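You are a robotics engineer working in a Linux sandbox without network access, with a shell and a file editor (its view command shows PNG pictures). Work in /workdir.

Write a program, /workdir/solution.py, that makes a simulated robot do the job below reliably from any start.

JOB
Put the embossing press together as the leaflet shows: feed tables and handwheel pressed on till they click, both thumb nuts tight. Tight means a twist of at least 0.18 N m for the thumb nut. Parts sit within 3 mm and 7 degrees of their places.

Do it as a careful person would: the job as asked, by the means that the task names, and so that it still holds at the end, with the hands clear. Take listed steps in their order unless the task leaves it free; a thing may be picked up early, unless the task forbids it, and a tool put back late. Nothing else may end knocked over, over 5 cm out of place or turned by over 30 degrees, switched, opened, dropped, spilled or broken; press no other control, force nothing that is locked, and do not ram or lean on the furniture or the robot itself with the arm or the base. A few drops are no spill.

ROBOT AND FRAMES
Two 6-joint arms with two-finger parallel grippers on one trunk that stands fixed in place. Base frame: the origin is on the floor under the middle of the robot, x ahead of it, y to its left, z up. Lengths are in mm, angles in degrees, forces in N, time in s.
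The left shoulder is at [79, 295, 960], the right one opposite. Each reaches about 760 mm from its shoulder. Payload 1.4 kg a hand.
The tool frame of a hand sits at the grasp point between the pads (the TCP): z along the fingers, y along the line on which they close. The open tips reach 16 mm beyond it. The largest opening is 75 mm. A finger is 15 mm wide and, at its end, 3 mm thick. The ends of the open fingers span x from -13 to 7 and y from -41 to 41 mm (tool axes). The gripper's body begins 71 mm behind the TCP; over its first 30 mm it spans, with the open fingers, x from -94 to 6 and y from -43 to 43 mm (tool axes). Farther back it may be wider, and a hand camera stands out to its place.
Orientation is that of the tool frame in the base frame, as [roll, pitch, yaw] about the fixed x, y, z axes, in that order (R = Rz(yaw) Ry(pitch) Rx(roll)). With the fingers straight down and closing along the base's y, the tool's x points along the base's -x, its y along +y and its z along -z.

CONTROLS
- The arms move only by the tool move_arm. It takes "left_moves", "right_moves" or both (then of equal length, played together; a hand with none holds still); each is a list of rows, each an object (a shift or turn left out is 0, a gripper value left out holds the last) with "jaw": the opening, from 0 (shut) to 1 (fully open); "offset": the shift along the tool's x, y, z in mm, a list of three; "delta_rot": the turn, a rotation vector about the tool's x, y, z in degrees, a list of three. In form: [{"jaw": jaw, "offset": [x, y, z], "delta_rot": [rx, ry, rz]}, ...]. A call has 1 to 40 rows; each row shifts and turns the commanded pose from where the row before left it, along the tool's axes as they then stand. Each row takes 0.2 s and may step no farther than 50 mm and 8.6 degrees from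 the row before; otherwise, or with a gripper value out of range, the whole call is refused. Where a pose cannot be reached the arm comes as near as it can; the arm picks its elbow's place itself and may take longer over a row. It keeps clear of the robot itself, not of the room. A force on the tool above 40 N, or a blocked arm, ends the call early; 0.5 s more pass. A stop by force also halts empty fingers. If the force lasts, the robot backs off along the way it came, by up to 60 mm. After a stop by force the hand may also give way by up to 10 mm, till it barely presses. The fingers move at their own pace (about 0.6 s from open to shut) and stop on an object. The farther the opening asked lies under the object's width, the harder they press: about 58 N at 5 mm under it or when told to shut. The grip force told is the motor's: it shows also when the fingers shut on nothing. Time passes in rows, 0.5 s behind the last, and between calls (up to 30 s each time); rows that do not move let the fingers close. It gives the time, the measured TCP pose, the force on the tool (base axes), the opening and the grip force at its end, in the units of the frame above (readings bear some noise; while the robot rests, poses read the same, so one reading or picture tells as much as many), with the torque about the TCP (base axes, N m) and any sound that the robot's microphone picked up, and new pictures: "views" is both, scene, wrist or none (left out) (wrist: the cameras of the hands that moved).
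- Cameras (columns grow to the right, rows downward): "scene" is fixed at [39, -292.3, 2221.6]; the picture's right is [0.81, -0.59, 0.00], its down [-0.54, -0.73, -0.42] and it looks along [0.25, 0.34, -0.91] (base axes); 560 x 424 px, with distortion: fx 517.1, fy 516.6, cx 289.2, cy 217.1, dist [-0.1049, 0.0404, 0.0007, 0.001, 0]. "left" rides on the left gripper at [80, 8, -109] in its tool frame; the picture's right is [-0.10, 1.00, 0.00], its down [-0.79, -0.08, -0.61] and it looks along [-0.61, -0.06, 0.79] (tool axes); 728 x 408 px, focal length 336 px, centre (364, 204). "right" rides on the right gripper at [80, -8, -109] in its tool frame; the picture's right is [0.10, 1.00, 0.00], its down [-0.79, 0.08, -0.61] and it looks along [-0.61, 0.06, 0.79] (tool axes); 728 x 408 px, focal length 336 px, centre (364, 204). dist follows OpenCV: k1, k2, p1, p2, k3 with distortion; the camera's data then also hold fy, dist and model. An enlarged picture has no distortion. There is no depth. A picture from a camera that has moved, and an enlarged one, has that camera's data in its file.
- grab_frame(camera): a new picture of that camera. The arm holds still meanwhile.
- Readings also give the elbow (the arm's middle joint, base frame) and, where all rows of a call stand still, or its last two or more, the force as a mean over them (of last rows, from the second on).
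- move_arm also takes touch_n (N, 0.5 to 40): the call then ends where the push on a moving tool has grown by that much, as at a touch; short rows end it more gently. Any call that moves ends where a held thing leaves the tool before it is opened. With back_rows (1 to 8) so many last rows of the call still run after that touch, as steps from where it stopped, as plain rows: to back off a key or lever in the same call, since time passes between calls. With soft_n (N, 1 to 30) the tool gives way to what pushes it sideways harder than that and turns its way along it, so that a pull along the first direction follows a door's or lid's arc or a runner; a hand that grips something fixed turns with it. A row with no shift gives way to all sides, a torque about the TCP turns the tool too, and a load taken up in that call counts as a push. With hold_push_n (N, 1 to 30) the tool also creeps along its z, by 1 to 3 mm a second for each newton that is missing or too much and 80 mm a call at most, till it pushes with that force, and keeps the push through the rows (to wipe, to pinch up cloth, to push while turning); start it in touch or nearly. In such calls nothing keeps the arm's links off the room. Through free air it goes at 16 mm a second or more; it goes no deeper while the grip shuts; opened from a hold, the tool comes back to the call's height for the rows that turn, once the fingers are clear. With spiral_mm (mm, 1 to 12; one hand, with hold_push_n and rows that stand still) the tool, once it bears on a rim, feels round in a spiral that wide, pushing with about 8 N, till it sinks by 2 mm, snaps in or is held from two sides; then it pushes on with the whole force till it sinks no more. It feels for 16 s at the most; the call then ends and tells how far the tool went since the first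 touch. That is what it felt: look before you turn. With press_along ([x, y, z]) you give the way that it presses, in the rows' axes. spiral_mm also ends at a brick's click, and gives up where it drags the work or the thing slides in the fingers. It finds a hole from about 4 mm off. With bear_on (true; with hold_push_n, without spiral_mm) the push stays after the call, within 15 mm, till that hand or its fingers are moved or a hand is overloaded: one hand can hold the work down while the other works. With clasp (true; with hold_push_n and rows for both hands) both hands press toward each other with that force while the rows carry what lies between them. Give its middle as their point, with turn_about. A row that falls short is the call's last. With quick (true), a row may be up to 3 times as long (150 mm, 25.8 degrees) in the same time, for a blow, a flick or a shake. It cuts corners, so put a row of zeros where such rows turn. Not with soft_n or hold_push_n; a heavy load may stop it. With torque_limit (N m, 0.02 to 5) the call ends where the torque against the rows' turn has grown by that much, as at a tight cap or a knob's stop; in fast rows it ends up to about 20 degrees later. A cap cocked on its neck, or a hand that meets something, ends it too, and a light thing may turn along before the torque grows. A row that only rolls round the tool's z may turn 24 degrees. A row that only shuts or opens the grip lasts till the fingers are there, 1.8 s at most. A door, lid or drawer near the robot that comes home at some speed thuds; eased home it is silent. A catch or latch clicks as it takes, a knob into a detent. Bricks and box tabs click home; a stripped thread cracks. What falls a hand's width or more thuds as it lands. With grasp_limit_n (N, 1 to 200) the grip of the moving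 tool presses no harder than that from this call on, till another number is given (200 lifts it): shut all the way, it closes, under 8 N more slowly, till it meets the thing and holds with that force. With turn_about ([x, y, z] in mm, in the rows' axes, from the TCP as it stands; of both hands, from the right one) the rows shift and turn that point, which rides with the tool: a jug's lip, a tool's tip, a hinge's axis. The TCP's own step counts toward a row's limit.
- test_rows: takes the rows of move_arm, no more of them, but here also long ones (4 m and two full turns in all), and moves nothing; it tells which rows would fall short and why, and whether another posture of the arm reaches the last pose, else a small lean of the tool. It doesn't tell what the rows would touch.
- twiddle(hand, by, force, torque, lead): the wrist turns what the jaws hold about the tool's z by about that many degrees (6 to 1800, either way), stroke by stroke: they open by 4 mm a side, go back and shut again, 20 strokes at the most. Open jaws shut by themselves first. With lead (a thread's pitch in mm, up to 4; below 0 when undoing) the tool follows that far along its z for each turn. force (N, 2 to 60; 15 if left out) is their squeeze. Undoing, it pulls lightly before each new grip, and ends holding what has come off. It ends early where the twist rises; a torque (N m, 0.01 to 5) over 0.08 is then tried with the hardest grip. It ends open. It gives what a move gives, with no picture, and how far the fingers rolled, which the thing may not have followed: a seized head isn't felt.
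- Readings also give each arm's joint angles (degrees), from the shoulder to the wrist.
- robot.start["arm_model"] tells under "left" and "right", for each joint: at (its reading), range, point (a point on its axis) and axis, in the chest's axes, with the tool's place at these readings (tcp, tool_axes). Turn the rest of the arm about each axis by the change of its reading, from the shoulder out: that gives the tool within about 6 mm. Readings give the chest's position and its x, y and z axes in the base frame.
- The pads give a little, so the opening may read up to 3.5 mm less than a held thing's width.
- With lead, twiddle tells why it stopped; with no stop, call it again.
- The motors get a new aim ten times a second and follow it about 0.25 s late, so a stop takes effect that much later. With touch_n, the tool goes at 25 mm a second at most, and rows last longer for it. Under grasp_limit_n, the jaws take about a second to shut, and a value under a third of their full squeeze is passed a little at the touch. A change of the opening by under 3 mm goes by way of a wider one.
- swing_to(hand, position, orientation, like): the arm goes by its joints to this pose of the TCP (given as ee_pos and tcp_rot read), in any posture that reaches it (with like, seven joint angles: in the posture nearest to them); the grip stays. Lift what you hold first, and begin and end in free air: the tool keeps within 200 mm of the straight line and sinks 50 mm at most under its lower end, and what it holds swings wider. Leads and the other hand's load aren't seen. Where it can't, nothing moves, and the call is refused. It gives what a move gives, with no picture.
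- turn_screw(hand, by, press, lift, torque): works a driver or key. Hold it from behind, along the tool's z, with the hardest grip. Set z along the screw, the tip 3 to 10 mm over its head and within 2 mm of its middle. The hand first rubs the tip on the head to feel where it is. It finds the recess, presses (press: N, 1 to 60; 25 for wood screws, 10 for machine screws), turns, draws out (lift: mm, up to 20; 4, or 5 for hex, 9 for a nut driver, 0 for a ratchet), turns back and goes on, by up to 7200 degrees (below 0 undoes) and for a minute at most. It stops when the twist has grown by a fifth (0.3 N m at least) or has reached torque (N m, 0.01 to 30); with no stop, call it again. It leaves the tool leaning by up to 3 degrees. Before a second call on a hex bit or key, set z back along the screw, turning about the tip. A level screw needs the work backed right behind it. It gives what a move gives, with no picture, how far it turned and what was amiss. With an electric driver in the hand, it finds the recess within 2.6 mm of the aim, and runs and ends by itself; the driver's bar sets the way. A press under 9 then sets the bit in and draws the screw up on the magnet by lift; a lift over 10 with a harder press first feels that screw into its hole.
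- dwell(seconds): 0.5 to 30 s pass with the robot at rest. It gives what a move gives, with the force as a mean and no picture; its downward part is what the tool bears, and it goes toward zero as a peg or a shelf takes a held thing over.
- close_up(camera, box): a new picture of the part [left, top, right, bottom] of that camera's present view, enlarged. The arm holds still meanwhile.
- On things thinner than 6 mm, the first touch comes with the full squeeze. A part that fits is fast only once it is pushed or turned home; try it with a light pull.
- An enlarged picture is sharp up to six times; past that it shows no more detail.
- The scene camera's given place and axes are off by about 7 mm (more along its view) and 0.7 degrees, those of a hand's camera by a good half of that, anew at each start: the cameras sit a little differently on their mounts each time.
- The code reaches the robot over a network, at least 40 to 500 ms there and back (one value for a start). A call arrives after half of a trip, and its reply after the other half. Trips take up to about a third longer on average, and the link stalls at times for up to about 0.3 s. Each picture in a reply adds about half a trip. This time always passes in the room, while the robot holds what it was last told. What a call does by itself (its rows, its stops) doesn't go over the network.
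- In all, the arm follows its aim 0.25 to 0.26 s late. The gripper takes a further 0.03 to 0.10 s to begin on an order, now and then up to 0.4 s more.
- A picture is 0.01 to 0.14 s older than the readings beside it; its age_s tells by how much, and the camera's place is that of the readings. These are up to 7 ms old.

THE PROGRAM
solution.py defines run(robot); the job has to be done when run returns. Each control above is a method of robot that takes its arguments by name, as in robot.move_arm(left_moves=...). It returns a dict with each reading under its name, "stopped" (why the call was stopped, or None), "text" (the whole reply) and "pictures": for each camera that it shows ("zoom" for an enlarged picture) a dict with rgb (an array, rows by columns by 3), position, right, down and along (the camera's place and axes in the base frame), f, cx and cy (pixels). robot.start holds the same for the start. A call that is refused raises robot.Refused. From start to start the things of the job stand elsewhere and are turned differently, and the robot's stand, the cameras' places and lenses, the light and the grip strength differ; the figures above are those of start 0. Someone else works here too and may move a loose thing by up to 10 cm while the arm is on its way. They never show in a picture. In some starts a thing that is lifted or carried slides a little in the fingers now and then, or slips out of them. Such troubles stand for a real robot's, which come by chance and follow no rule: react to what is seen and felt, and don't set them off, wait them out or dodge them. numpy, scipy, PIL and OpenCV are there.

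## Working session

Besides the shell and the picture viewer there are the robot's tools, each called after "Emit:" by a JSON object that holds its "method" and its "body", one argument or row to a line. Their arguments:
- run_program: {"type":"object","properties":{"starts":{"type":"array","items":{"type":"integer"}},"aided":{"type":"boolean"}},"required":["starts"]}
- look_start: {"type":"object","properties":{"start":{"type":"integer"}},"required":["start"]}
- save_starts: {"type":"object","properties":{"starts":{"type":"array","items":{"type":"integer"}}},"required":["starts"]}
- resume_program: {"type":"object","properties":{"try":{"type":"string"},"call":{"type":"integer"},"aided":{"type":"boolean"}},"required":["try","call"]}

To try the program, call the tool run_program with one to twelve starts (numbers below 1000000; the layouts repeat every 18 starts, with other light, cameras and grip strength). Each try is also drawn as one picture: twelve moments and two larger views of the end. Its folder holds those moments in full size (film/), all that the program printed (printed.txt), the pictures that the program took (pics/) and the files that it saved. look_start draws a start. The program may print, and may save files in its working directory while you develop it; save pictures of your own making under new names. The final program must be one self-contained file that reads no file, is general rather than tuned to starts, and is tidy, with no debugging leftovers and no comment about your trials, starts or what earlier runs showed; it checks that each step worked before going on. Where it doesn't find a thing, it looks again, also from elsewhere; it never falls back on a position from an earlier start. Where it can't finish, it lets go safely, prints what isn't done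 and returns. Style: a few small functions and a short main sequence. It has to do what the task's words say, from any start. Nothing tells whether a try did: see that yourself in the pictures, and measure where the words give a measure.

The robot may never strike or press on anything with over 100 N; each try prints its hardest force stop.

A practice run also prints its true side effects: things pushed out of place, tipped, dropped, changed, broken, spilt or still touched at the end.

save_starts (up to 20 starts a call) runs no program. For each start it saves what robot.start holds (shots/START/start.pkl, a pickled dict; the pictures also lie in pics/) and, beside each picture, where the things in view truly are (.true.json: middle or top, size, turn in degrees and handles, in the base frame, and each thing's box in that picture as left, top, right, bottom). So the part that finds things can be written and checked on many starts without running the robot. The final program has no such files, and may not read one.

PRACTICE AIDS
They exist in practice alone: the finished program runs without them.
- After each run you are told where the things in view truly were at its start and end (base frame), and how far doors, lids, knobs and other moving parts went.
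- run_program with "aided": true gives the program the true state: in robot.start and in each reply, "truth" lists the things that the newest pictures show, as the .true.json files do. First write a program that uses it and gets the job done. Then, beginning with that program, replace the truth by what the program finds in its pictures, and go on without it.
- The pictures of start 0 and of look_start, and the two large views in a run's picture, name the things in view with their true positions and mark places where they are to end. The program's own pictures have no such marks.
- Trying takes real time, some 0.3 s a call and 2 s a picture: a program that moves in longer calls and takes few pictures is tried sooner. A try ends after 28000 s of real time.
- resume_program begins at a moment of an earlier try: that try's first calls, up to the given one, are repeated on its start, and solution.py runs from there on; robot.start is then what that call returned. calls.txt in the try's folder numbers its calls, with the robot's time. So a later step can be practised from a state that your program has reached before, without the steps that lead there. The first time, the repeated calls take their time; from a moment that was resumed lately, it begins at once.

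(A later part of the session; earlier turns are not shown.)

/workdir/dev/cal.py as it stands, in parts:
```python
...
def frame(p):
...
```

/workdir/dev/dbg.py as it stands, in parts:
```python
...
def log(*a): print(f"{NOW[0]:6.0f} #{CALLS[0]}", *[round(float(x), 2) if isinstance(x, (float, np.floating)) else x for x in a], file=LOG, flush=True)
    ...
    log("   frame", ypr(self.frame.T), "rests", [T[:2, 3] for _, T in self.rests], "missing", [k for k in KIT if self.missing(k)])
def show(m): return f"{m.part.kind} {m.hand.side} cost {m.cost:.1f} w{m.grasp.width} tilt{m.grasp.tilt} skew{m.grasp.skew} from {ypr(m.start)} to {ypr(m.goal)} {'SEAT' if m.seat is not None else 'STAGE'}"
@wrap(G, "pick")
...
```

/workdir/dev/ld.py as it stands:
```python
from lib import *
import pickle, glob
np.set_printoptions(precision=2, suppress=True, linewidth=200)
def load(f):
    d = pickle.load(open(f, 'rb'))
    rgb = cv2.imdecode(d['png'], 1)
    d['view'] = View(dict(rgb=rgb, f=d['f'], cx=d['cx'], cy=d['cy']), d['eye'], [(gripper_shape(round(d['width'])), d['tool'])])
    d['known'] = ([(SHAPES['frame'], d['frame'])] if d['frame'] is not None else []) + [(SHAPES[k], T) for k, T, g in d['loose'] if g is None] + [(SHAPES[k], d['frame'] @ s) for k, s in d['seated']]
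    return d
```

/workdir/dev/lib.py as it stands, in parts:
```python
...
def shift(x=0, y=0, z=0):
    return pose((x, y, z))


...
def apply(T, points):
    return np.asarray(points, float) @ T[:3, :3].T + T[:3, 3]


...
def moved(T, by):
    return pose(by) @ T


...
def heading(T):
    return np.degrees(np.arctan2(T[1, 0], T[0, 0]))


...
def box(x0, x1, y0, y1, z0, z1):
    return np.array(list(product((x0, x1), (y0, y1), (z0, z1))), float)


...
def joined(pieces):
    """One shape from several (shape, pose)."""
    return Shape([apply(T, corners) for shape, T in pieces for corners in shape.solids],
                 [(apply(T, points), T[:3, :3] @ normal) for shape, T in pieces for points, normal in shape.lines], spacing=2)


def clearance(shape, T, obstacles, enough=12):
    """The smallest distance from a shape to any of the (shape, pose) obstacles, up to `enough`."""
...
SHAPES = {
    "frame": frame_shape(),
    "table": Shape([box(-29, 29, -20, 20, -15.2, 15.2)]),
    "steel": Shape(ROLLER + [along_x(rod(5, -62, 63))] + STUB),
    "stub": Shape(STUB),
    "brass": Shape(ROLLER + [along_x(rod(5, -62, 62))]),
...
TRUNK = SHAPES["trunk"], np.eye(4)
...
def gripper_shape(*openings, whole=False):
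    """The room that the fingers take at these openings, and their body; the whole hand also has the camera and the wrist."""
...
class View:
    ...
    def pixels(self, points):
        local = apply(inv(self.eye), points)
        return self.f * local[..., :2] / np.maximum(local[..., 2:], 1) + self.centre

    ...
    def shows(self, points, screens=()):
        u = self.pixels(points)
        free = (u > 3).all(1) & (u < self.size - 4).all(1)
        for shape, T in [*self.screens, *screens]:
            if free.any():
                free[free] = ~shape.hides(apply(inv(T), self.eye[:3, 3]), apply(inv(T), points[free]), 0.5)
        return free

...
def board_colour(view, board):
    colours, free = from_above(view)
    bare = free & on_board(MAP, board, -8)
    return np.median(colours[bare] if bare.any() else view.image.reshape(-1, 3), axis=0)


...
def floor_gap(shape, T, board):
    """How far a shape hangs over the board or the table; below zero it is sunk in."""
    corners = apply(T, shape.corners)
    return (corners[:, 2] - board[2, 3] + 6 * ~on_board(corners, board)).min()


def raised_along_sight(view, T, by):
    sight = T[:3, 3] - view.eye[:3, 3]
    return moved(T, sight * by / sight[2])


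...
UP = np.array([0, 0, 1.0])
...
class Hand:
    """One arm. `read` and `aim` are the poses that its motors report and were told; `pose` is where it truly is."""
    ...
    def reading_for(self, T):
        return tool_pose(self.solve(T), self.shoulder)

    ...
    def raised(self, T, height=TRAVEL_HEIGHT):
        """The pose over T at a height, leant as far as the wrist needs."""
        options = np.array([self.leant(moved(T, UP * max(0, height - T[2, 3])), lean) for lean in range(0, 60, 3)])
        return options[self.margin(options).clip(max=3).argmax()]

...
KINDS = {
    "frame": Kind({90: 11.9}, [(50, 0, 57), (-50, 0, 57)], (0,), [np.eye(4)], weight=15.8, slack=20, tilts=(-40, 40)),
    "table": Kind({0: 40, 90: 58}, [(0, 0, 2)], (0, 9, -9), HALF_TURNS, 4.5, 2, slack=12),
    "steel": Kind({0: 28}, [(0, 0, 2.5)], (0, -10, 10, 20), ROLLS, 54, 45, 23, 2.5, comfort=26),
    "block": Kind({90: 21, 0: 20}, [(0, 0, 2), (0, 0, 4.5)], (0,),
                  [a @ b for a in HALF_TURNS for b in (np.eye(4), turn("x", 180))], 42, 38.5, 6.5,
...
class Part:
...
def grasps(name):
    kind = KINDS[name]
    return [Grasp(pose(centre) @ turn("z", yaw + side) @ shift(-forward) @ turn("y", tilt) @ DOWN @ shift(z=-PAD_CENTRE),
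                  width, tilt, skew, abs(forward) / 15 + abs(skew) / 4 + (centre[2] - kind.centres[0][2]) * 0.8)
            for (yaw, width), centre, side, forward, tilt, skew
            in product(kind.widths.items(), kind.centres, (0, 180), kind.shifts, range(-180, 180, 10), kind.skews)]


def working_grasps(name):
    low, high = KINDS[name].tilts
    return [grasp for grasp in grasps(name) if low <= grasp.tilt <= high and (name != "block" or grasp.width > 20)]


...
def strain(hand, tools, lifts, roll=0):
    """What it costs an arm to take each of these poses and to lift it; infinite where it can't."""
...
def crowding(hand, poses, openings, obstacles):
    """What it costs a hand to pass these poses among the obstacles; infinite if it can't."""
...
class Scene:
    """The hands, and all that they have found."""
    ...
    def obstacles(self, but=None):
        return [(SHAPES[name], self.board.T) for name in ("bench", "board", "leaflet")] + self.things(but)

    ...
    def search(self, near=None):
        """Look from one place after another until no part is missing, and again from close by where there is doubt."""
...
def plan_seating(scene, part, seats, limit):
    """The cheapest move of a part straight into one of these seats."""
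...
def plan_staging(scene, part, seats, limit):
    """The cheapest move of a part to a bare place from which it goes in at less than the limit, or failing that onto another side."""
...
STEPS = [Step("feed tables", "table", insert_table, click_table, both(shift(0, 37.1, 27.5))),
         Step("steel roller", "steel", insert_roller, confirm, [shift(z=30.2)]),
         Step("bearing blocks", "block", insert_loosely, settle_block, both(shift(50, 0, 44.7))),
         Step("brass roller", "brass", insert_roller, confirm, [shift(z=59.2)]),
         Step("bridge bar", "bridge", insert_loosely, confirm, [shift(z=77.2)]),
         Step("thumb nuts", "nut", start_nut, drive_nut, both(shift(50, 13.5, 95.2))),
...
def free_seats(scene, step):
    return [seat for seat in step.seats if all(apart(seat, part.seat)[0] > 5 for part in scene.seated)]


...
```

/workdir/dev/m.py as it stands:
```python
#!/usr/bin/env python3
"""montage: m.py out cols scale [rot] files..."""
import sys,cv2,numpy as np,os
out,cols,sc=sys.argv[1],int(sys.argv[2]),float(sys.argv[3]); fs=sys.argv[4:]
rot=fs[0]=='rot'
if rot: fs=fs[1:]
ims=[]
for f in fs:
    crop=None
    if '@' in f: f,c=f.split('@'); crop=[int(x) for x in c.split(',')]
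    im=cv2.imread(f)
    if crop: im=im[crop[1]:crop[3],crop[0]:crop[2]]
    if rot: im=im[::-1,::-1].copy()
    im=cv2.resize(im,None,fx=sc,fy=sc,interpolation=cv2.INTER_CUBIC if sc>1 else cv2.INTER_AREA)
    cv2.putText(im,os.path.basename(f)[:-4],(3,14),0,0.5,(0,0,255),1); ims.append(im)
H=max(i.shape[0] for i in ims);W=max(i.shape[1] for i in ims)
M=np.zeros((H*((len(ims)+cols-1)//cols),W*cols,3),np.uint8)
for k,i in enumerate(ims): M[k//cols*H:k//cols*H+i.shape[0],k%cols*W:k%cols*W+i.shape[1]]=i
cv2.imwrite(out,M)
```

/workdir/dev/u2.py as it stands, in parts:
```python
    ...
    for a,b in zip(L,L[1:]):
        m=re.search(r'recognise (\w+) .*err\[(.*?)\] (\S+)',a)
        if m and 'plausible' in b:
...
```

```bash
cd /workdir; grep -n "PICK\|SEATED\|TROUBLE\|sight block\|held width\|slope" runs/025_start273/log.txt | sed -n 1,75p | cut -c1-200 | tail -52
```

```text
99:   146 #94 PICK nut right cost 16.8 w27 tilt-30 skew0 from [ 610.4 -145.2  775.1   -2.4    0.9] to [438.3  19.3 775.   48.    0. ] STAGE
104:   177 #103    held width 26.5 grip [ 0.2  0.  -0.7  0.   0.   0. ] q [16.6 60.2 61.  32.4 10.6 20.9]
108:   196 #113 PICK frame right cost 5.9 w11.9 tilt-40 skew0 from [582.9 -40.2 766.6   3.    1.6] to [ 511.4 -102.7  765.8  -90.     0. ] STAGE
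112:   216 #121    held width 12.0 grip [-2.1  0.  -1.4  0.   0.   0. ] q [ 19.7  58.6  54.9  55.3 -39.6 -65.2]
119:   235 #131 PICK table right cost 3.1 w40 tilt-20 skew0 from [415.2 105.4 780.4  43.3   0.5] to [ 470.5 -105.7  794.6   88.5    0.5] SEAT
124:   253 #138    held width 38.9 grip [-1.2  0.  -1.1  0.   0.   0. ] q [48.2 56.5 64.6 39.9  0.7  6.5]
135:   281 #156 SEATED table
136:   281 #156 PICK table right cost 3.5 w40 tilt-20 skew0 from [400.8 -64.8 780.5  -6.1   0.6] to [ 543.5 -106.   795.3   88.4    1.1] SEAT
141:   297 #164    held width 38.9 grip [-0.2  0.  -0.5  0.   0.   0. ] q [ 36.2  33.8 105.9  26.4  13.4  42.2]
154:   336 #187 SEATED table
157:   336 #187 PICK frame right cost 0.3 w11.9 tilt-10 skew0 from [ 506.3 -104.6  769.   -91.5    1.2] to [ 427.4 -102.7  765.8  -75.     0. ] STAGE
161:   352 #195    held width 11.8 grip [ 0.1  0.  -0.8  0.   0.   0. ] q [16.6 49.7 66.9 56.   2.5 20.4]
168:   367 #205 PICK steel left cost 5.1 w28 tilt-30 skew0 from [506.2 143.3 779.6 -89.7   2.7] to [ 430.5 -105.5  797.1  -74.6    0.3] SEAT
172:   390 #214    held width 27.4 grip [-1.2  0.  -0.3  0.   0.   0. ] q [-14.2  48.8  80.6  43.3  29.2  72.8]
194:   427 #238 SEATED steel
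195:   427 #238 PICK block right cost 3.4 w21 tilt0 skew0 from [ 415.4 -379.2  768.3  170.4    1.4] to [ 442.9 -158.3  816.6  -75.1    0.3] SEAT
200:   450 #248    held width 20.4 grip [ 0.7  0.  -1.7  0.   0.   0. ] q [-20.5  35.2 107.   40.6  -0.4  81.2]
212:   478 #265   sight block 0.77 78 in seat axes [-0.1 -0.7 -0.1 -0.   0.1 -0.1] relerr[ 0.2 -0.9 -1.7] o083_s_block
213:   478 #265   slope 0.08 steel [425.0, -115.0, 798.0] frame [422.0, -108.0, 814.0]
215:   478 #266   sight block 0.77 78 in seat axes [-0.2 -0.6 -0.2 -0.   0.1 -0.1] relerr[ 0.2 -0.8 -1.8] o085_s_block
216:   478 #266   slope 0.08 steel [425.0, -115.0, 798.0] frame [422.0, -108.0, 814.0]
217:   478 #266 SEATED block
218:   478 #266 PICK block right cost 17.5 w21 tilt-40 skew0 from [ 561.7 -346.9  769.3 -112.5   28.6] to [ 482.4 -222.7  774.2  -74.8    0. ] STAGE
223:   501 #274    held width 20.2 grip [1.6 0.  1.2 0.  0.  0. ] q [-6.7 60.1 58.9 49.7  1.9 18.2]
225:   522 #284 PICK block right cost 3.3 w21 tilt0 skew0 from [ 482.4 -222.7  774.2  105.2    0. ] to [418.5 -58.3 812.  105.2   0.1] SEAT
230:   539 #292    held width 20.5 grip [-0.5  0.  -1.4  0.   0.   0. ] q [10.3 55.  69.  58.4  0.1 -2.3]
242:   569 #311   sight block 0.67 111 in seat axes [-0.6 -0.3  2.  -0.1 -0.6  0.7] relerr[ 0.1 -1.4 -1.6] o094_s_block
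243:   569 #311   slope 0.55 steel [425.0, -115.0, 798.0] frame [422.0, -108.0, 814.0]
245:   569 #312   sight block 0.67 114 in seat axes [-0.1  0.4  0.8  0.1 -7.7  0.5] relerr[ 0.6 -0.8 -2.7] o096_s_block
246:   569 #312   slope 7.65 steel [425.0, -115.0, 798.0] frame [422.0, -108.0, 814.0]
248:   576 #316   sight block 0.71 121 in seat axes [-0.8 -0.3  0.7  0.4 -7.6  0. ] relerr[-0.1 -1.5 -2.8] o098_s_block
249:   576 #316   slope 7.56 steel [425.0, -115.0, 798.0] frame [422.0, -108.0, 814.0]
250:   576 #316 TROUBLE the block does not sit right | confirm < settle_block < install < watched
259:   583 #321 TROUBLE no block can be reached | choose < install < watched
371:   843 #469 TROUBLE no block was found | choose < install < watched
483:  1077 #615 TROUBLE no block was found | choose < install < watched
602:  1324 #766 TROUBLE no block was found | choose < install < watched
718:  1560 #918 TROUBLE no block was found | choose < install < watched
829:  1790 #1063 TROUBLE no block was found | choose < install < watched
953:  2053 #1223 TROUBLE no block was found | choose < install < watched
1077:  2304 #1381 TROUBLE no block was found | choose < install < watched
1200:  2549 #1536 TROUBLE no block was found | choose < install < watched
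1312:  2796 #1686 TROUBLE no block was found | choose < install < watched
1428:  3039 #1836 TROUBLE no block was found | choose < install < watched
1547:  3292 #1991 TROUBLE no block was found | choose < install < watched
1664:  3545 #2146 TROUBLE no block was found | choose < install < watched
```

```bash
cd /workdir; n=$(grep -n "SEATED block" runs/025_start278/log.txt | head -1 | cut -d: -f1); sed -n "$n,$((n+32))p" runs/025_start278/log.txt | cut -c1-220; grep "have block\|CLOSER" runs/025_start278/log.txt | head -20 | cut -c1-150
```

```text
   449 #319 SEATED block
   449 #319 PICK block right cost 11.0 w21 tilt30 skew0 from [ 264.1 -152.7  770.1   67.4   30.1] to [ 478.  -169.2  774.9 -134.7    0. ] STAGE
   481 #326     land right [ 1.3  0.2  1.6  0.2 -0.3 -0. ]
   481 #327 locate block 18 0.69 237 moved [ 0.4  2.5 -7.2  1.3  1.6  1. ] true[272.0, -148.0, 770.0] y67.0 t30 err[-7.5 -2.2 -7.1] o105_l_block 0.3s
   481 #327 recognise block [ 264.5 -150.2  762.9] -> 0.6 241 [ 261.4 -148.9  769.5 -109.    28. ] true[272.0, -148.0, 770.0] y67.0 t30 err[-10.6  -0.9  -0.5] o106_r_block 0.8s
   486 #329     land right [ 0.8 -0.1 -6.3 -0.2 -0.3  0.1]
   488 #330    held width 20.2 grip [-0.6  0.   6.1  0.   0.   0. ] q [ 27.8  20.6 130.5  25.9  -3.3  50.7]
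   500 #336     land right [ 0.4  0.3 -0.5  0.1 -0.2  0.1]
   507 #340 PICK block right cost 3.5 w21 tilt-10 skew0 from [ 478.  -169.2  774.9   45.3    0. ] to [415.1 -28.3 812.1 135.3   0.4] SEAT
   518 #345     land right [ 0.8 -0.7  1.3 -0.2 -0.2 -0.2]
   518 #346 locate block 18 0.37 268 moved [ 10.  -16.8   2.2  -3.4  -2.4  -1.2] true[507.0, -188.0, 773.0] y-47.0 t90 err[-19.    2.    4.1] o107_l_block 0.2s
   518 #346 recognise block [ 488.  -186.   777.1] -> 0.44 177 [ 492.8 -188.5  775.4  134.5   89.6] true[507.0, -188.0, 773.0] y-47.0 t90 err[-14.2  -0.5   2.4] o108_r_block 0.7s
   518 #346 TROUBLE the block is not where it was | look_before_picking < pick < install < watched
   526 #352 locate frame 25 0.63 1588 moved [ 5.2  3.5 -0.1  0.1 -0.1  0.8] true[391.0, 10.0, 814.0] y-45.0 t0 err[-6.2  0.7  1.6] o109_l_frame 0.5s
   530 #355 look right o110_wide [19.5  6.3 92.2 69.4  0.7 20.9]
   530 #356 recognise block [ 505.  -190.3  775. ] -> 0.47 248 [ 504.5 -192.7  767.3  126.2   91.4] true[507.0, -188.0, 773.0] y-47.0 t90 err[-2.5 -4.7 -5.7] o111_r_block 0.8s
   530 #356    plausible 0.73
   530 #357 recognise block [517.2 -83.4 775. ] -> 0.34 241 [531.5 -81.9 770.    8.7  20.6] true[507.0, -188.0, 773.0] y-47.0 t90 err[ 24.5 106.1  -3. ] o112_r_block 0.8s
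   530 #358 recognise block [ 519.6 -132.   775. ] -> 0.31 217 [ 525.1 -126.5  767.3   30.9   26.9] true[507.0, -188.0, 773.0] y-47.0 t90 err[18.1 61.5 -5.7] o113_r_block 0.7s
   530 #359 recognise block [ 359.2 -202.5  775. ] -> 0.32 223 [ 360.4 -200.6  768.2 -177.8   51. ] true[507.0, -188.0, 773.0] y-47.0 t90 err[-146.6  -12.6   -4.8] o114_r_block 0.8s
   530 #359    plausible 0.29
   530 #360 recognise block [ 361.6 -304.6  775. ] -> 0.23 188 [ 371.2 -302.4  771.9   -0.2   81.7] true[507.0, -188.0, 773.0] y-47.0 t90 err[-135.8 -114.4   -1.1] o115_r_block 0.8s
   530 #361 recognise block [ 517.2 -161.2  775. ] -> 0.6 280 [ 524.1 -153.5  769.8 -174.8   42.3] true[507.0, -188.0, 773.0] y-47.0 t90 err[17.1 34.5 -3.2] o116_r_block 0.8s
   530 #361    plausible 0.27
   530 #362 recognise block [ 534.2 -185.5  775. ] -> 0.37 256 [ 539.9 -184.6  768.5    3.1    3.7] true[507.0, -188.0, 773.0] y-47.0 t90 err[32.9  3.4 -4.5] o117_r_block 0.8s
   530 #363 recognise block [546.3 -76.1 775. ] -> 0.4 247 [541.5 -76.6 758.9   5.7  19.4] true[507.0, -188.0, 773.0] y-47.0 t90 err[ 34.5 111.4 -14.1] o118_r_block 0.7s
   547 #368 look left o119_wide [-19.2   1.6  95.6  79.2  -0.8 -15. ]
   547 #369 recognise block [321.9  66.4 775. ] -> 0.28 265 [328.7  60.3 784.1 178.1  32.3] true[355.0, 45.0, 812.0] y135.0 t0 err[-26.3  15.3 -27.9] o120_r_block 0.8s
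   547 #370 recognise block [275.6 -53.  775. ] -> 0.48 287 [277.1 -57.8 780.   -0.2  12. ] true[355.0, 45.0, 812.0] y135.0 t0 err[ -77.9 -102.8  -32. ] o121_r_block 0.8s
   547 #371 recognise block [302.4  44.5 775. ] -> 0.23 251 [ 296.6   36.2  777.  -101.6   35.2] true[355.0, 45.0, 812.0] y135.0 t0 err[-58.4  -8.8 -35. ] o122_r_block 0.8s
   547 #372 recognise block [275.6 285.8 775. ] -> 0.29 261 [280.2 285.2 787.7 178.3  20.9] true[355.0, 45.0, 812.0] y135.0 t0 err[-74.8 240.2 -24.3] o123_r_block 0.8s
   547 #373 recognise block [365.7 100.6 775. ] -> 0.25 245 [372.3  99.  782.5 -36.8  94.4] true[355.0, 45.0, 812.0] y135.0 t0 err[ 17.3  54.  -29.5] o124_r_block 0.8s
   547 #374 recognise block [275.6 227.3 775. ] -> 0.36 243 [280.7 234.2 783.1  -0.3   6.4] true[355.0, 45.0, 812.0] y135.0 t0 err[-74.3 189.2 -28.9] o125_r_block 0.8s
   112 #85 CLOSER bridge [ 428.5 -292.5  769.6]
   151 #111    have block [247.2 -17.3 769.3  88.2   2.8]
   151 #111    have block [ 264.1 -152.7  770.1 -112.6   30.1]
   547 #376 CLOSER block [ 499.2 -192.9  773.9]
   676 #473 CLOSER block [447.2 188.9 776.5]
   718 #501 CLOSER block [ 354.5 -186.2  777.4]
   788 #560 CLOSER block [ 499.1 -193.2  776.1]
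   798 #564    have block [ 495.7 -196.5  777.1  132.9   91.1]
   830 #593 CLOSER block [ 497.2 -194.8  773.7]
   865 #618    have block [ 501.7 -188.8  772.7  132.6   89.7]
   917 #660 CLOSER block [ 497.6 -189.3  774.2]
  1060 #768 CLOSER block [ 354.1 -186.   777.3]
  1149 #840 CLOSER block [ 499.9 -193.   776.1]
  1165 #846    have block [ 495.6 -194.9  777.1  133.3   90.8]
  1199 #875 CLOSER block [ 497.3 -194.9  773.6]
  1321 #972 CLOSER block [447.6 188.8 776.4]
  1362 #1000 CLOSER block [ 352.8 -185.3  777.5]
  1377 #1006 CLOSER block [ 527.7 -188.7  771.4]
  1453 #1076 CLOSER block [ 499.6 -192.9  776.1]
  1468 #1082    have block [ 495.1 -195.6  777.2  133.    90.1]
```

```bash
cd /workdir; grep "rests" runs/025_start278/log.txt | head -2 | cut -c1-400; grep "look " runs/025_start278/log.txt | head -14 | cut -c1-100; cd dev; python3 m.py /tmp/a.png 2 1 $(ls ../runs/025_start278/o*_wide.jpg | sed -n 7,10p) ../runs/025_start278/o107_l_block.jpg ../runs/025_start278/o110_wide.jpg
```

```text
   151 #111    frame [444.5  24.9 766.7 -17.6   0.8] rests [] missing []
   733 #507    frame [384.8  10.8 767.6 -43.9   0.6] rests [array([453. , 244.4]), array([388.9, 244.4]), array([ 433. , -285.4]), array([ 389.4, -190.7]), array([ 540.5, -323.6]), array([ 581.7, -338.1]), array([ 476.2, -156.5]), array([ 451.9, -120.1])] missing ['block']
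     8 #5 look left o001_wide [-37.4   4.9  86.5  79.1  -0.5 -37.1]
     8 #6 look left o002_wide [-37.4   4.9  86.5  79.1  -0.5 -37.1]
    29 #18 look right o006_wide [48.1  0.8 89.1 80.   1.1 48. ]
    51 #31 look left o009_wide [-39.4  14.1  74.9  80.7  -1.3 -64.4]
    51 #32 look left o010_wide [-39.4  14.1  74.9  80.7  -1.3 -64.4]
    72 #45 look right o015_wide [39.6  2.1 88.4 79.5  0.  14.4]
    91 #56 look left o018_wide [-19.2   1.4  95.7  79.   -0.6 -15.1]
   112 #75 look right o033_wide [26.4  5.3 89.2 82.3 -0.  27.5]
   121 #88 look right o044_wide [ 1.  20.  91.4 64.9  0.5  2.5]
   126 #92 look right o046_wide [ 26.4   6.4  91.6  69.1  -0.7 -41.8]
   140 #104 look left o054_wide [-13.5  17.2  76.6  82.4  -0.4  60.3]
   151 #109 look right o055_wide [56.7  4.  94.  69.6  1.2 57.6]
   530 #355 look right o110_wide [19.5  6.3 92.2 69.4  0.7 20.9]
   547 #368 look left o119_wide [-19.2   1.6  95.6  79.2  -0.8 -15. ]
```

View /tmp/a.png

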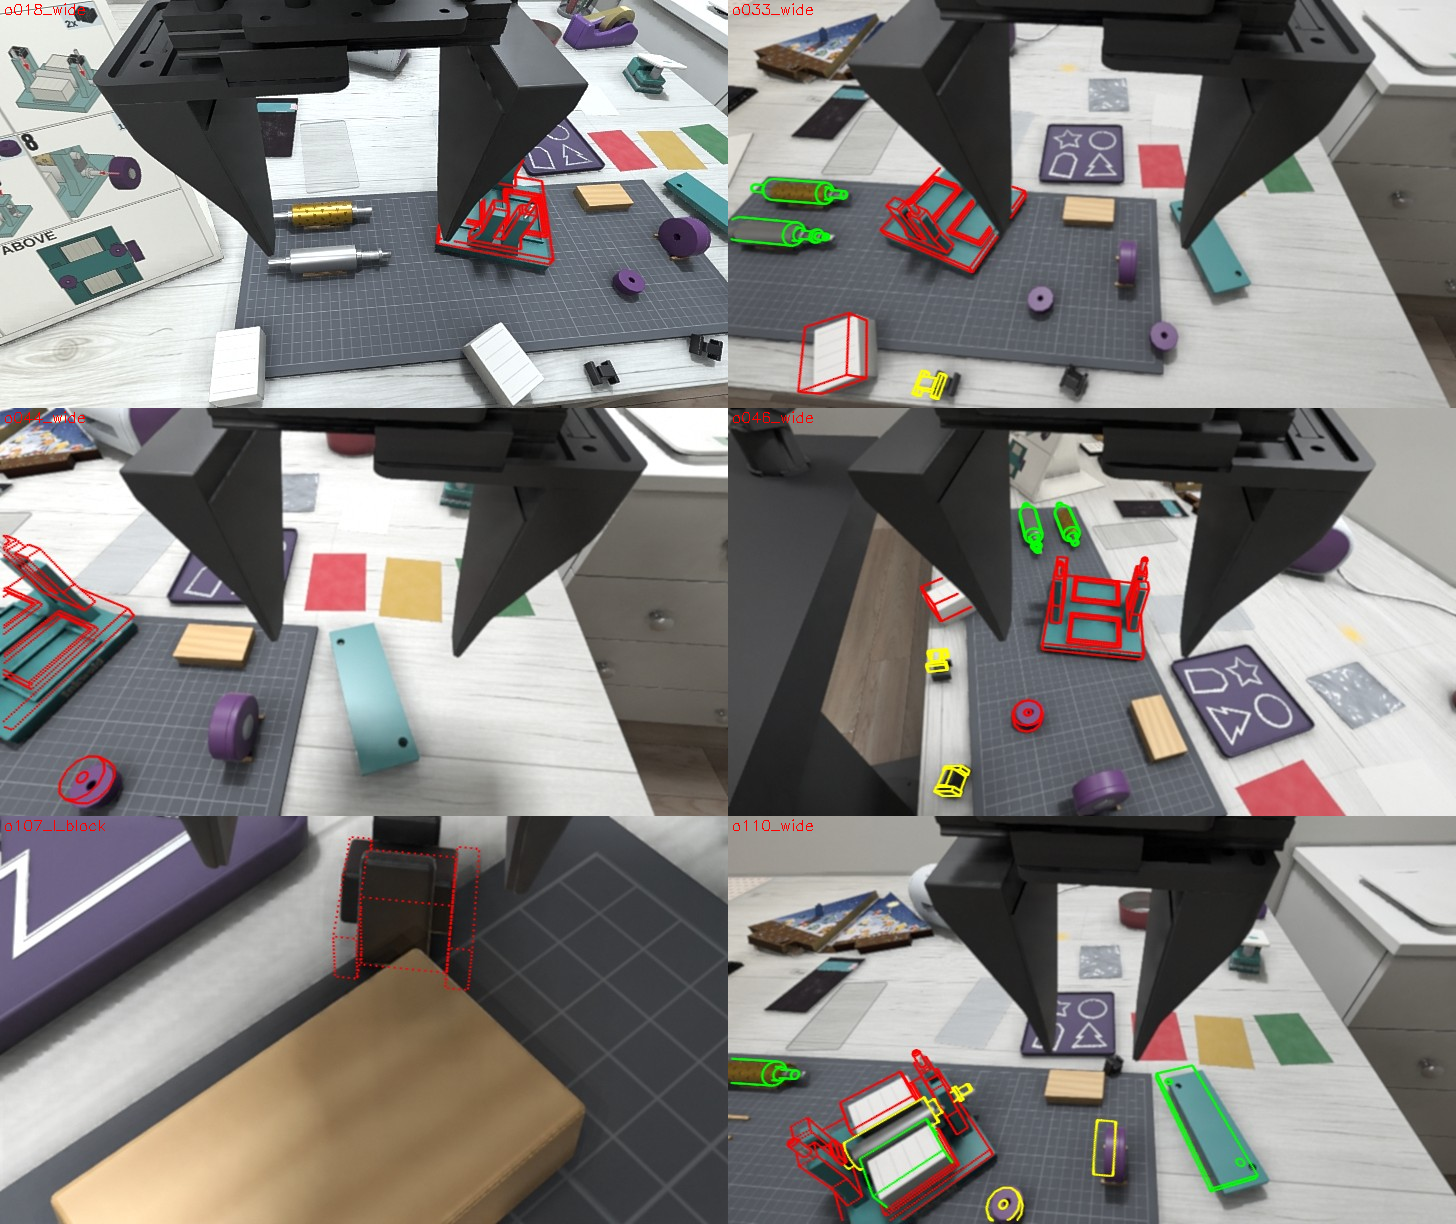

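```bash
cd /workdir/dev; cat > v4.py <<'E'
from ld import *
import re,sys
for d in sorted(glob.glob('/workdir/runs/02[345]_start*')):
    L=open(d+'/log.txt').read().splitlines()
    k=[i for i,l in enumerate(L) if ' rests ' in l][0]; s=max(i for i in range(k) if ' learn ' in L[i])
    views=[l.split()[4] for l in L[s:k] if ' look ' in l]
    D=load(d+'/'+views[-1]+'.pkl'); br=[T for kk,T,g in D['loose'] if kk=='bridge']
    rest=apply(D['board'],(75,-195,0))
    tb=[t for t in D['truth'].get('bridge',[])]
    if tb and np.linalg.norm(np.array(tb[0]['centre'][:2])-rest[:2])<40: continue
    out=[]
    for v in views:
        D=load(d+'/'+v+'.pkl'); V=D['view']; p=rest+[0,0,14]
        if not V.shows(p+box(-10,10,-15,15,0,0)).all(): continue
        u=V.pixels(p+box(-8,8,-12,12,0,0)).astype(np.float32)[None]
        c=np.median(cv2.remap(V.image,u,None,cv2.INTER_LINEAR)[0],axis=0)-board_colour(V,D['board'])
        out.append(f"({c[0]-c[2]:.2f} {c[1]-c[2]:.2f} {c.mean():.1f})")
    print(d[-3:],'found' if any(np.linalg.norm(np.array(eval(x))-rest[:2])<40 for x in [re.sub(r'\s+','',m) for m in re.findall(r'array\((\[.*?\])\)',L[k])]) else 'MISSED',*out)
E
python3 v4.py
```

```text
227 found (0.49 0.30 0.5) (0.44 0.28 0.5) (0.42 0.28 0.5) (0.47 0.29 0.6)
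230 MISSED (0.48 0.31 0.5) (0.38 0.25 0.5) (0.29 0.21 0.5) (0.36 0.23 0.4) (0.45 0.27 0.5) (0.49 0.27 0.5) (0.48 0.32 0.5)
233 found (0.52 0.32 0.5) (0.44 0.26 0.5) (0.37 0.23 0.3) (0.47 0.28 0.5) (0.56 0.32 0.5) (0.58 0.31 0.5) (0.50 0.28 0.5) (0.44 0.28 0.5) (0.53 0.30 0.5) (0.58 0.33 0.5)
236 found (0.46 0.30 0.5) (0.29 0.27 0.5) (0.39 0.27 0.5) (0.41 0.28 0.5) (0.45 0.29 0.5) (0.48 0.28 0.5) (0.47 0.29 0.6) (0.43 0.30 0.5) (0.35 0.27 0.5)
252 MISSED (-0.11 -0.03 -0.2) (-0.29 0.04 0.3) (-0.18 0.04 0.4) (-0.36 0.04 0.2) (-0.21 0.04 0.4)
254 found (0.50 0.31 0.5) (0.45 0.28 0.5) (0.47 0.28 0.5) (0.49 0.29 0.5) (0.44 0.27 0.6) (0.49 0.29 0.5)
263 found (0.43 0.29 0.5) (0.45 0.28 0.6) (0.41 0.28 0.6) (0.42 0.27 0.6) (0.38 0.22 0.4)
266 found (0.52 0.33 0.5) (0.43 0.26 0.5) (0.51 0.32 0.4) (0.43 0.26 0.6)
269 found (0.49 0.31 0.5) (0.33 0.24 0.6) (0.35 0.24 0.5) (0.45 0.27 0.5)
278 MISSED (0.29 0.18 0.4) (0.42 0.26 0.6) (0.35 0.19 0.3) (0.43 0.26 0.5)
281 found (0.43 0.27 0.5) (0.46 0.27 0.6) (0.45 0.27 0.5) (0.47 0.29 0.5) (0.43 0.27 0.6) (0.19 0.09 0.1)
284 found (0.50 0.32 0.5) (0.41 0.26 0.5) (0.49 0.30 0.4) (0.37 0.26 0.5) (0.39 0.25 0.6) (0.52 0.32 0.4) (0.39 0.26 0.5)
287 found (0.51 0.32 0.5) (0.39 0.24 0.5) (0.46 0.27 0.6) (0.55 0.32 0.5) (0.56 0.32 0.5)
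```

```bash
cd /workdir; grep "PICK\|plan_slide\|have wheel\|TROUBLE" runs/025_start275/log.txt | cut -c1-200 | sed -n '1,12p;20,60p'; echo; grep "PICK\|have bridge\|TROUBLE" runs/025_start286/log.txt | cut -c1-200
```

```text
   141 #92    have wheel [ 413.3 -173.8  788.9  -86.7    2.7]
   141 #92 plan_slide 0 [413.3  86.5 767.   83.5   0.2] 4.36 frame left cost 0.2 w11.9 tilt0 skew0 from [413.3  86.5 767.   83.5   0.2] to [339.6  63.1 766.1 123.6   0. ] STAGE 3.3s
   141 #92 plan_slide 4 [413.3  86.5 767.   83.5   0.2] 1.44 frame left cost 0.4 w11.9 tilt0 skew0 from [413.3  86.5 767.   83.5   0.2] to [355.4  36.  766.1 -56.4   0. ] STAGE 0.5s
   141 #92 PICK frame left cost 0.2 w11.9 tilt0 skew0 from [413.3  86.5 767.   83.5   0.2] to [339.6  63.1 766.1 123.6   0. ] STAGE
   184 #111 plan_slide 0 [339.6  64.2 767.7 123.3   0.1] 0.04 None 0.5s
   184 #111 plan_slide 4 [339.6  64.2 767.7 123.3   0.1] 0.04 None 0.4s
   184 #111 PICK table left cost 0.5 w58 tilt0 skew0 from [290.  321.  781.1 144.4   1.1] to [370.6  84.5 795.3 123.3   0.1] SEAT
   225 #134 PICK table left cost 1.0 w40 tilt0 skew0 from [275.5 168.6 779.   20.8   8.4] to [300.7 281.1 780.5 -56.5   0. ] STAGE
   264 #152 PICK table left cost 0.6 w58 tilt0 skew0 from [300.7 281.1 780.5 -56.5   0. ] to [308.3  41.  794.2 123.5   0.4] SEAT
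   312 #178 plan_slide 0 [336.4  63.4 769.2 123.4   0.2] 3.53 frame right cost 0.3 w11.9 tilt-10 skew0 from [336.4  63.4 769.2 123.4   0.2] to [339.6  63.1 766.1 138.6   0. ] STAGE 2.2s
   312 #178 plan_slide 4 [336.4  63.4 769.2 123.4   0.2] -0.09 None 0.4s
   312 #178 PICK frame right cost 0.3 w11.9 tilt-10 skew0 from [336.4  63.4 769.2 123.4   0.2] to [339.6  63.1 766.1 138.6   0. ] STAGE
   565 #310 PICK block right cost 3.3 w21 tilt-10 skew0 from [ 278.6 -151.4  769.9  110.     1.5] to [379.2  33.  811.8 138.8   0.2] SEAT
   622 #345 PICK brass left cost 0.7 w28 tilt-10 skew0 from [459.7 263.7 779.7 -86.1   1.7] to [342.   63.5 827.3 -41.3   0.2] SEAT
   677 #375 PICK bridge right cost 0.8 w43.8 tilt0 skew0 from [ 478.4 -123.7  777.2  -86.2    0.4] to [339.4  59.3 845.8 138.6   0.3] SEAT
   726 #401 PICK nut left cost 1.1 w27 tilt0 skew0 from [ 354.6  -73.6  775.6 -116.     2.6] to [295.4  85.5 863.3  48.8   0.7] SEAT
  1033 #521 PICK nut left cost 2.9 w27 tilt0 skew0 from [274.2 -22.3 769.3 -44.4   0.5] to [387.2  39.4 865.8  47.9   1. ] SEAT
  1356 #648 TROUBLE no wheel can be reached | choose < install < watched
  1437 #695    have wheel [ 401.2 -183.2  788.9  -87.1    1.9]
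  1437 #695 TROUBLE no wheel can be reached | choose < install < watched
  1533 #751    have wheel [ 401.6 -183.   788.8  -87.     1.9]
  1533 #751 TROUBLE no wheel can be reached | choose < install < watched
  1586 #778    have wheel [ 401.5 -183.2  788.9  -87.1    2.2]
  1586 #778 TROUBLE no wheel can be reached | choose < install < watched
  1639 #805    have wheel [ 401.5 -183.1  788.8  -87.1    1.8]
  1639 #805 TROUBLE no wheel can be reached | choose < install < watched
  1733 #857    have wheel [ 401.5 -183.2  788.8  -87.     1.8]
  1733 #857 TROUBLE no wheel can be reached | choose < install < watched
  1831 #913    have wheel [ 401.3 -183.2  788.8  -87.1    1.8]
  1831 #913 TROUBLE no wheel can be reached | choose < install < watched
  1928 #965    have wheel [ 412.8 -173.6  788.8  -86.8    1.2]
  1928 #965 TROUBLE no wheel can be reached | choose < install < watched
  2013 #1010    have wheel [ 402.  -183.   788.8  -87.     1.9]
  2013 #1010 PICK wheel right cost 2.5 w47 tilt0 skew0 from [ 402.  -183.   788.8  -87.     1.9] to [287.1 115.7 799.  138.2   0.5] SEAT

    96 #88    have bridge [ 637.9 -121.7  778.2   92.3    5.1]
    96 #88 PICK frame left cost 0.5 w11.9 tilt-10 skew0 from [516.6  79.1 767.  -49.2   0.6] to [ 476.9  108.8  766.  -102.1    0. ] STAGE
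   127 #107 PICK table left cost 3.6 w58 tilt-10 skew0 from [417.1 309.  778.5 -93.6   9.7] to [ 520.2  106.2  795.6 -102.1    0.6] SEAT
   169 #135 PICK table left cost 4.6 w40 tilt-20 skew0 from [415.6 223.2 775.2 -85.6   1.2] to [ 445.7  119.6  794.6 -101.9    0.9] SEAT
   206 #161 PICK steel left cost 1.7 w28 tilt-10 skew0 from [551.3 263.9 779.9 -87.3   1.2] to [ 481.1  112.   796.7 -102.1    0.5] SEAT
   215 #167 TROUBLE the steel is not where it was | look_before_picking < pick < install < watched
   227 #177    have bridge [ 637.9 -121.7  778.2   92.3    5.1]
   227 #177 PICK steel left cost 2.0 w28 tilt-10 skew0 from [551.  265.9 780.  -86.9  10. ] to [ 484.   115.   797.8 -102.1    0.6] SEAT
   264 #204 PICK block right cost 12.5 w21 tilt-30 skew0 from [ 470.6 -165.8  774.5  176.3    0.8] to [471.6  65.4 812.4  77.9   0.7] SEAT
   314 #234 TROUBLE the right hand is held up | land < hover < peck < insert_loosely < install < watched
   337 #250    have bridge [ 637.9 -121.7  778.2   92.3    5.1]
   337 #250 PICK block left cost 8.3 w21 tilt-20 skew0 from [472.6 -21.6 774.4 -57.2   0. ] to [ 495.5  166.9  812.9 -101.7    0.2] SEAT
   386 #282 PICK block right cost 16.9 w20 tilt-40 skew0 from [632.5 -13.1 774.4   9.6   0.5] to [472.6 -21.6 774.4  78.1   0. ] STAGE
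   430 #303 PICK block left cost 5.1 w21 tilt-20 skew0 from [ 472.6  -21.6  774.4 -101.9    0. ] to [ 473.8   64.4  811.7 -101.9    0.8] SEAT
   480 #337 PICK brass left cost 4.3 w28 tilt-20 skew0 from [616.3 267.6 781.8  94.6  12.1] to [482.2 112.  828.7  78.1   0.6] SEAT
   517 #362 TROUBLE no bridge can be reached | choose < install < watched
   530 #372    have bridge [ 643.5 -121.8  777.1   92.7    0.6]
   530 #372 TROUBLE no bridge can be reached | choose < install < watched
   558 #396    have bridge [ 640.3 -126.4  777.2   92.8    0.9]
   558 #396 PICK bridge right cost 16.4 w43.8 tilt-50 skew-20 from [ 640.3 -126.4  777.2  -87.2    0.9] to [ 472.6  -21.6  776.8 -146.8    0. ] STAGE
   589 #413 PICK bridge left cost 1.6 w43.8 tilt10 skew0 from [472.6 -21.6 776.8  33.2   0. ] to [ 484.7  116.9  843.8 -101.8    0.7] SEAT
   640 #440 PICK nut right cost 7.5 w27 tilt-20 skew0 from [521.3 -67.4 775.5  45.7   2. ] to [473.7 -43.6 775.2  32.5   0. ] STAGE
   681 #460 PICK nut left cost 3.8 w27 tilt-20 skew0 from [473.7 -43.6 775.2 -27.5   0. ] to [484.   62.  862.1  47.5   0.4] SEAT
  1039 #640 PICK nut right cost 7.8 w27 tilt-20 skew0 from [ 589.3 -306.9  769.3   17.6    0.6] to [473.7 -43.6 775.2  32.5   0. ] STAGE
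  1076 #660 PICK nut left cost 3.9 w27 tilt-20 skew0 from [473.7 -43.6 775.2 152.5   0. ] to [ 478.4  166.7  863.1 -102.5    0.4] SEAT
  1378 #791 PICK wheel right cost 9.0 w47 tilt-50 skew0 from [ 560.6 -178.3  789.   -87.1   19.1] to [ 466.6   43.3  799.  -103.1    0.8] SEAT
```

```bash
cd /workdir/dev; cat > sc.py <<'E'
from ld import *
import re,lib
def scene_at(d,call):
    d='/workdir/runs/'+d; L=open(d+'/log.txt').read().splitlines()
    S=Scene.__new__(Scene); S.hands=[]
    for side in ('left','right'):
        h=Hand.__new__(Hand); h.side=side; h.sign=1 if side=='left' else -1; h.shoulder=np.array([60,300*h.sign,960.]); h.held=None
        h.bias=np.array(re.search(r'\[(.*?)\]',[l for l in L if ' learn '+side in l][-1])[1].split(),float); S.hands.append(h)
    f=[m[0] for l in L if (m:=re.search(r'o\d+_\w+',l)) and re.search(r'#(\d+)',l) and int(re.search(r'#(\d+)',l)[1])<=call][-1]
    D=load(d+'/'+f+'.pkl'); S.board,S.frame=Part('board',D['board']),Part('frame',D['frame'])
    S.loose=[Part(k,T) for k,T,g in D['loose']]; S.seated=[Part(k,None,seat=s) for k,s in D['seated']]
    S.press=joined([(S.frame.shape,np.eye(4))]+[(p.shape,p.seat) for p in S.seated])
    l=[l for l in L if ' rests ' in l][0]; S.rests=[(SHAPES['rest'],shift(*eval(re.sub(r'\s+','',m)),766)) for m in re.findall(r'array\((\[.*?\])\)',l)]
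    return S
def ypr(T): return np.r_[T[:3,3],heading(T),np.degrees(np.arccos(np.clip(T[2,2],-1,1)))]
def show(m): return f"{m.part.kind} {m.hand.side} cost {m.cost:.1f} w{m.grasp.width} tilt{m.grasp.tilt} skew{m.grasp.skew} from {ypr(m.start)} to {ypr(m.goal)} {'SEAT' if m.seat is not None else 'STAGE'}" if m.hand else 'none'
E
cat > v5.py <<'E'
from sc import *
S=scene_at('025_start275',648); w=[p for p in S.loose if p.kind=='wheel'][0]; print(ypr(S.frame.T),ypr(w.T))
seat=STEPS[6].seats[0]; K=KINDS['wheel']; way=S.frame.T[:3,0]
for h in S.hands:
  for g in working_grasps('wheel'):
    best_=None
    for st in K.stances:
        T=S.frame.T@seat@st@g.T; lifts=[way*x for x in (0,12,26)]
        c=strain(h,T[None],lifts)[0]
        if c<np.inf and (best_ is None or c<best_[0]): best_=c,T
    if best_:
        c,T=best_; poses=[moved(T,l) for l in lifts]; poses.append(h.raised(poses[-1],poses[-1][2,3]+45))
        print(h.side,g.tilt,np.round(g.T[:2,1]),round(c,1),[round(clearance(gripper_shape(47,61,whole=True),P,S.obstacles(w),7),1) for P in poses],[round(clearance(gripper_shape(75,whole=True),h.reading_for(P),[TRUNK],9),1) for P in poses])
print(show(plan_seating(S,w,[seat],np.inf)))
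E
python3 v5.py
```

```text
[343.31  63.4  769.67 138.16   0.58] [ 413.32 -173.77  788.9   -86.72    2.72]
left -50 [-0. -1.] 7.0 [np.float64(5.8), 7, 7, 7] [np.float64(-17.8), np.float64(-26.7), np.float64(-34.6), np.float64(-21.2)]
left -40 [-0. -1.] 2.5 [np.float64(-1.3), np.float64(5.5), 7, 7] [np.float64(-19.1), np.float64(-26.2), np.float64(-32.8), np.float64(-4.6)]
left -30 [-0. -1.] 1.2 [np.float64(-3.6), np.float64(-1.9), np.float64(4.1), 7] [np.float64(-6.3), np.float64(-12.7), np.float64(-19.7), 9]
left -20 [-0. -1.] 0.6 [np.float64(-3.6), np.float64(-3.6), np.float64(-3.5), 7] [np.float64(5.5), np.float64(-0.4), np.float64(-0.7), 9]
left -10 [-0. -1.] 0.2 [np.float64(-4.8), np.float64(-3.6), np.float64(-3.6), 7] [9, 9, 9, 9]
left 0 [-0. -1.] 0.0 [np.float64(-7.8), np.float64(-7.8), np.float64(-7.8), np.float64(1.7)] [9, 9, 9, 9]
left 10 [-0. -1.] 0.1 [np.float64(-13.5), np.float64(-15.6), np.float64(-18.0), np.float64(-3.5)] [9, 9, 9, 9]
left 20 [-0. -1.] 0.5 [np.float64(-21.1), np.float64(-21.1), np.float64(-23.0), np.float64(-3.8)] [9, 9, 9, 9]
left 30 [-0. -1.] 1.4 [np.float64(-22.9), np.float64(-22.9), np.float64(-22.9), np.float64(-3.8)] [9, 9, 9, 9]
right -50 [0. 1.] 3.5 [np.float64(-17.5), np.float64(-21.3), np.float64(-21.5), np.float64(-17.4)] [9, 9, 9, 9]
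right -40 [0. 1.] 2.3 [np.float64(-17.3), np.float64(-17.5), np.float64(-17.3), np.float64(-6.3)] [9, 9, 9, 9]
right -30 [0. 1.] 1.4 [np.float64(-17.4), np.float64(-17.5), np.float64(-15.1), 7] [9, 9, 9, 9]
right -20 [0. 1.] 0.8 [np.float64(-8.9), np.float64(-4.0), np.float64(0.9), 7] [9, 9, 9, 9]
right -10 [0. 1.] 0.4 [np.float64(-1.9), np.float64(5.0), 7, 7] [9, 9, 9, 9]
right 0 [0. 1.] 0.3 [np.float64(3.7), 7, 7, 7] [9, 9, np.float64(2.7), 9]
right 10 [0. 1.] 1.3 [7, 7, 7, 7] [9, np.float64(5.8), np.float64(-4.0), 9]
right 20 [0. 1.] 2.5 [np.float64(3.2), 7, 7, 7] [np.float64(-4.8), np.float64(-13.2), np.float64(-21.2), np.float64(-12.8)]
right 30 [0. 1.] 3.1 [np.float64(4.8), 7, 7, 7] [np.float64(-10.5), np.float64(-16.1), np.float64(-24.0), np.float64(-10.2)]
right 40 [0. 1.] 4.9 [np.float64(3.1), np.float64(3.0), np.float64(2.8), 7] [np.float64(-22.3), np.float64(-26.3), np.float64(-31.8), np.float64(-18.0)]
right 50 [0. 1.] 8.3 [np.float64(-22.3), np.float64(-22.4), np.float64(-22.6), 7] [np.float64(-39.1), np.float64(-39.0), np.float64(-39.0), np.float64(-29.0)]
right -20 [-0. -1.] 1.6 [np.float64(-3.6), np.float64(-3.6), np.float64(-3.5), 7] [np.float64(8.2), np.float64(2.6), np.float64(-0.2), 9]
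right -10 [-0. -1.] 0.6 [np.float64(-4.8), np.float64(-3.6), np.float64(-3.6), 7] [9, 9, 9, 9]
right 0 [-0. -1.] 0.4 [np.float64(-7.8), np.float64(-7.8), np.float64(-7.8), np.float64(1.7)] [9, 9, 9, 9]
right 10 [-0. -1.] 0.5 [np.float64(-13.5), np.float64(-15.6), np.float64(-18.0), np.float64(-3.5)] [9, 9, 9, 9]
right 20 [-0. -1.] 0.8 [np.float64(-21.1), np.float64(-21.1), np.float64(-23.0), np.float64(-3.8)] [9, 9, 9, 9]
right 30 [-0. -1.] 1.4 [np.float64(-22.9), np.float64(-22.9), np.float64(-22.9), np.float64(-3.8)] [9, 9, 9, 9]
right 40 [-0. -1.] 2.3 [np.float64(-28.3), np.float64(-28.4), np.float64(-23.0), np.float64(-15.2)] [9, 9, 9, 9]
right 50 [-0. -1.] 3.4 [np.float64(-33.6), np.float64(-37.7), np.float64(-37.9), np.float64(-21.3)] [9, 9, 9, 9]
none
```

```bash
cd /workdir/dev; cat > v6.py <<'E'
from sc import *
import time
S=scene_at('025_start278',346)
S.loose=[p for p in S.loose if p.kind!='block']
seats=free_seats(S,STEPS[2])
for c in (564,618,846):
    L=[l for l in open('/workdir/runs/025_start278/log.txt') if f'#{c} ' in l and 'have block' in l]; print(L[0].strip())
    S2=scene_at('025_start278',c+4); 
    f=sorted(glob.glob('/workdir/runs/025_start278/o*_r_block.pkl'))
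    n=[re.search(r'o\d+_r_block',l)[0] for l in open('/workdir/runs/025_start278/log.txt') if 'recognise block' in l and int(re.search(r'#(\d+)',l)[1])<=c][-1]
    D=load('/workdir/runs/025_start278/'+n+'.pkl'); T=D['items'][0]; T=raised_along_sight(D['view'],T,-floor_gap(SHAPES['block'],T,S.board.T))
    b=Part('block',T); S.loose.append(b); print(ypr(T),T[2,:3])
    t=time.time(); print('direct',show(plan_seating(S,b,seats,np.inf))); print('stage',show(plan_staging(S,b,seats,18)),time.time()-t)
    K=KINDS['block']; starts=b.T@np.array(K.stances)
    for h in S.hands:
        out=[]
        for g in grasps('block'):
            for s in starts:
                P=s@g.take; c1=strain(h,P[None],[0*UP,18*UP,42*UP])[0]
                if c1<25: out.append((round(c1,1),g.width,g.tilt,round(crowding(h,[P,moved(P,18*UP)],(g.width,g.opening),S.obstacles(b)),1)))
        print(h.side,sorted(set(out),key=lambda o:-abs(abs(o[2])-90))[:14])
    S.loose.remove(b)
E
python3 v6.py
```

```text
798 #564    have block [ 495.7 -196.5  777.1  132.9   91.1]
[ 495.71 -196.51  777.11  132.88   91.07] [ 0.34  0.94 -0.02]
direct none
stage none 6.9326417446136475
left []
right [(np.float64(5.8), 21, -150, inf), (np.float64(5.8), 21, 30, inf), (np.float64(4.5), 21, 40, inf), (np.float64(4.5), 21, -140, inf), (np.float64(3.4), 21, 50, inf), (np.float64(3.4), 21, -130, np.float64(5.1)), (np.float64(3.4), 21, -130, np.float64(11.9)), (np.float64(2.6), 21, -120, np.float64(8.9)), (np.float64(2.6), 21, -120, np.float64(11.9)), (np.float64(2.6), 21, 60, inf), (np.float64(2.0), 21, -110, inf), (np.float64(2.0), 21, -110, np.float64(11.9)), (np.float64(2.0), 21, 70, inf), (np.float64(2.4), 21, -100, np.float64(8.8))]
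865 #618    have block [ 501.7 -188.8  772.7  132.6   89.7]
[ 501.69 -188.79  772.69  132.61   89.73] [0.33 0.95 0.  ]
direct none
stage none 6.80009126663208
left []
right [(np.float64(5.9), 21, 30, inf), (np.float64(5.9), 21, -150, inf), (np.float64(4.6), 21, 40, inf), (np.float64(4.6), 21, -140, inf), (np.float64(3.5), 21, -130, inf), (np.float64(3.5), 21, 50, inf), (np.float64(2.6), 21, 60, inf), (np.float64(2.6), 21, -120, inf), (np.float64(2.0), 21, -110, inf), (np.float64(2.0), 21, 70, inf), (np.float64(2.2), 21, -100, inf), (np.float64(1.9), 21, -100, inf), (np.float64(1.6), 21, 80, inf), (np.float64(1.7), 21, 80, inf)]
1165 #846    have block [ 495.6 -194.9  777.1  133.3   90.8]
[ 495.55 -194.94  777.13  133.26   90.77] [ 0.34  0.94 -0.01]
direct none
stage none 6.710407495498657
left []
right [(np.float64(5.8), 21, -150, inf), (np.float64(5.8), 21, 30, inf), (np.float64(4.5), 21, 40, inf), (np.float64(4.5), 21, -140, inf), (np.float64(3.4), 21, 50, inf), (np.float64(3.4), 21, -130, np.float64(12.5)), (np.float64(3.4), 21, -130, np.float64(5.4)), (np.float64(2.6), 21, 60, inf), (np.float64(2.6), 21, -120, np.float64(7.2)), (np.float64(2.6), 21, -120, inf), (np.float64(2.0), 21, -110, inf), (np.float64(2.0), 21, -110, np.float64(9.6)), (np.float64(2.0), 21, 70, inf), (np.float64(2.0), 21, -100, np.float64(12.0))]
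```

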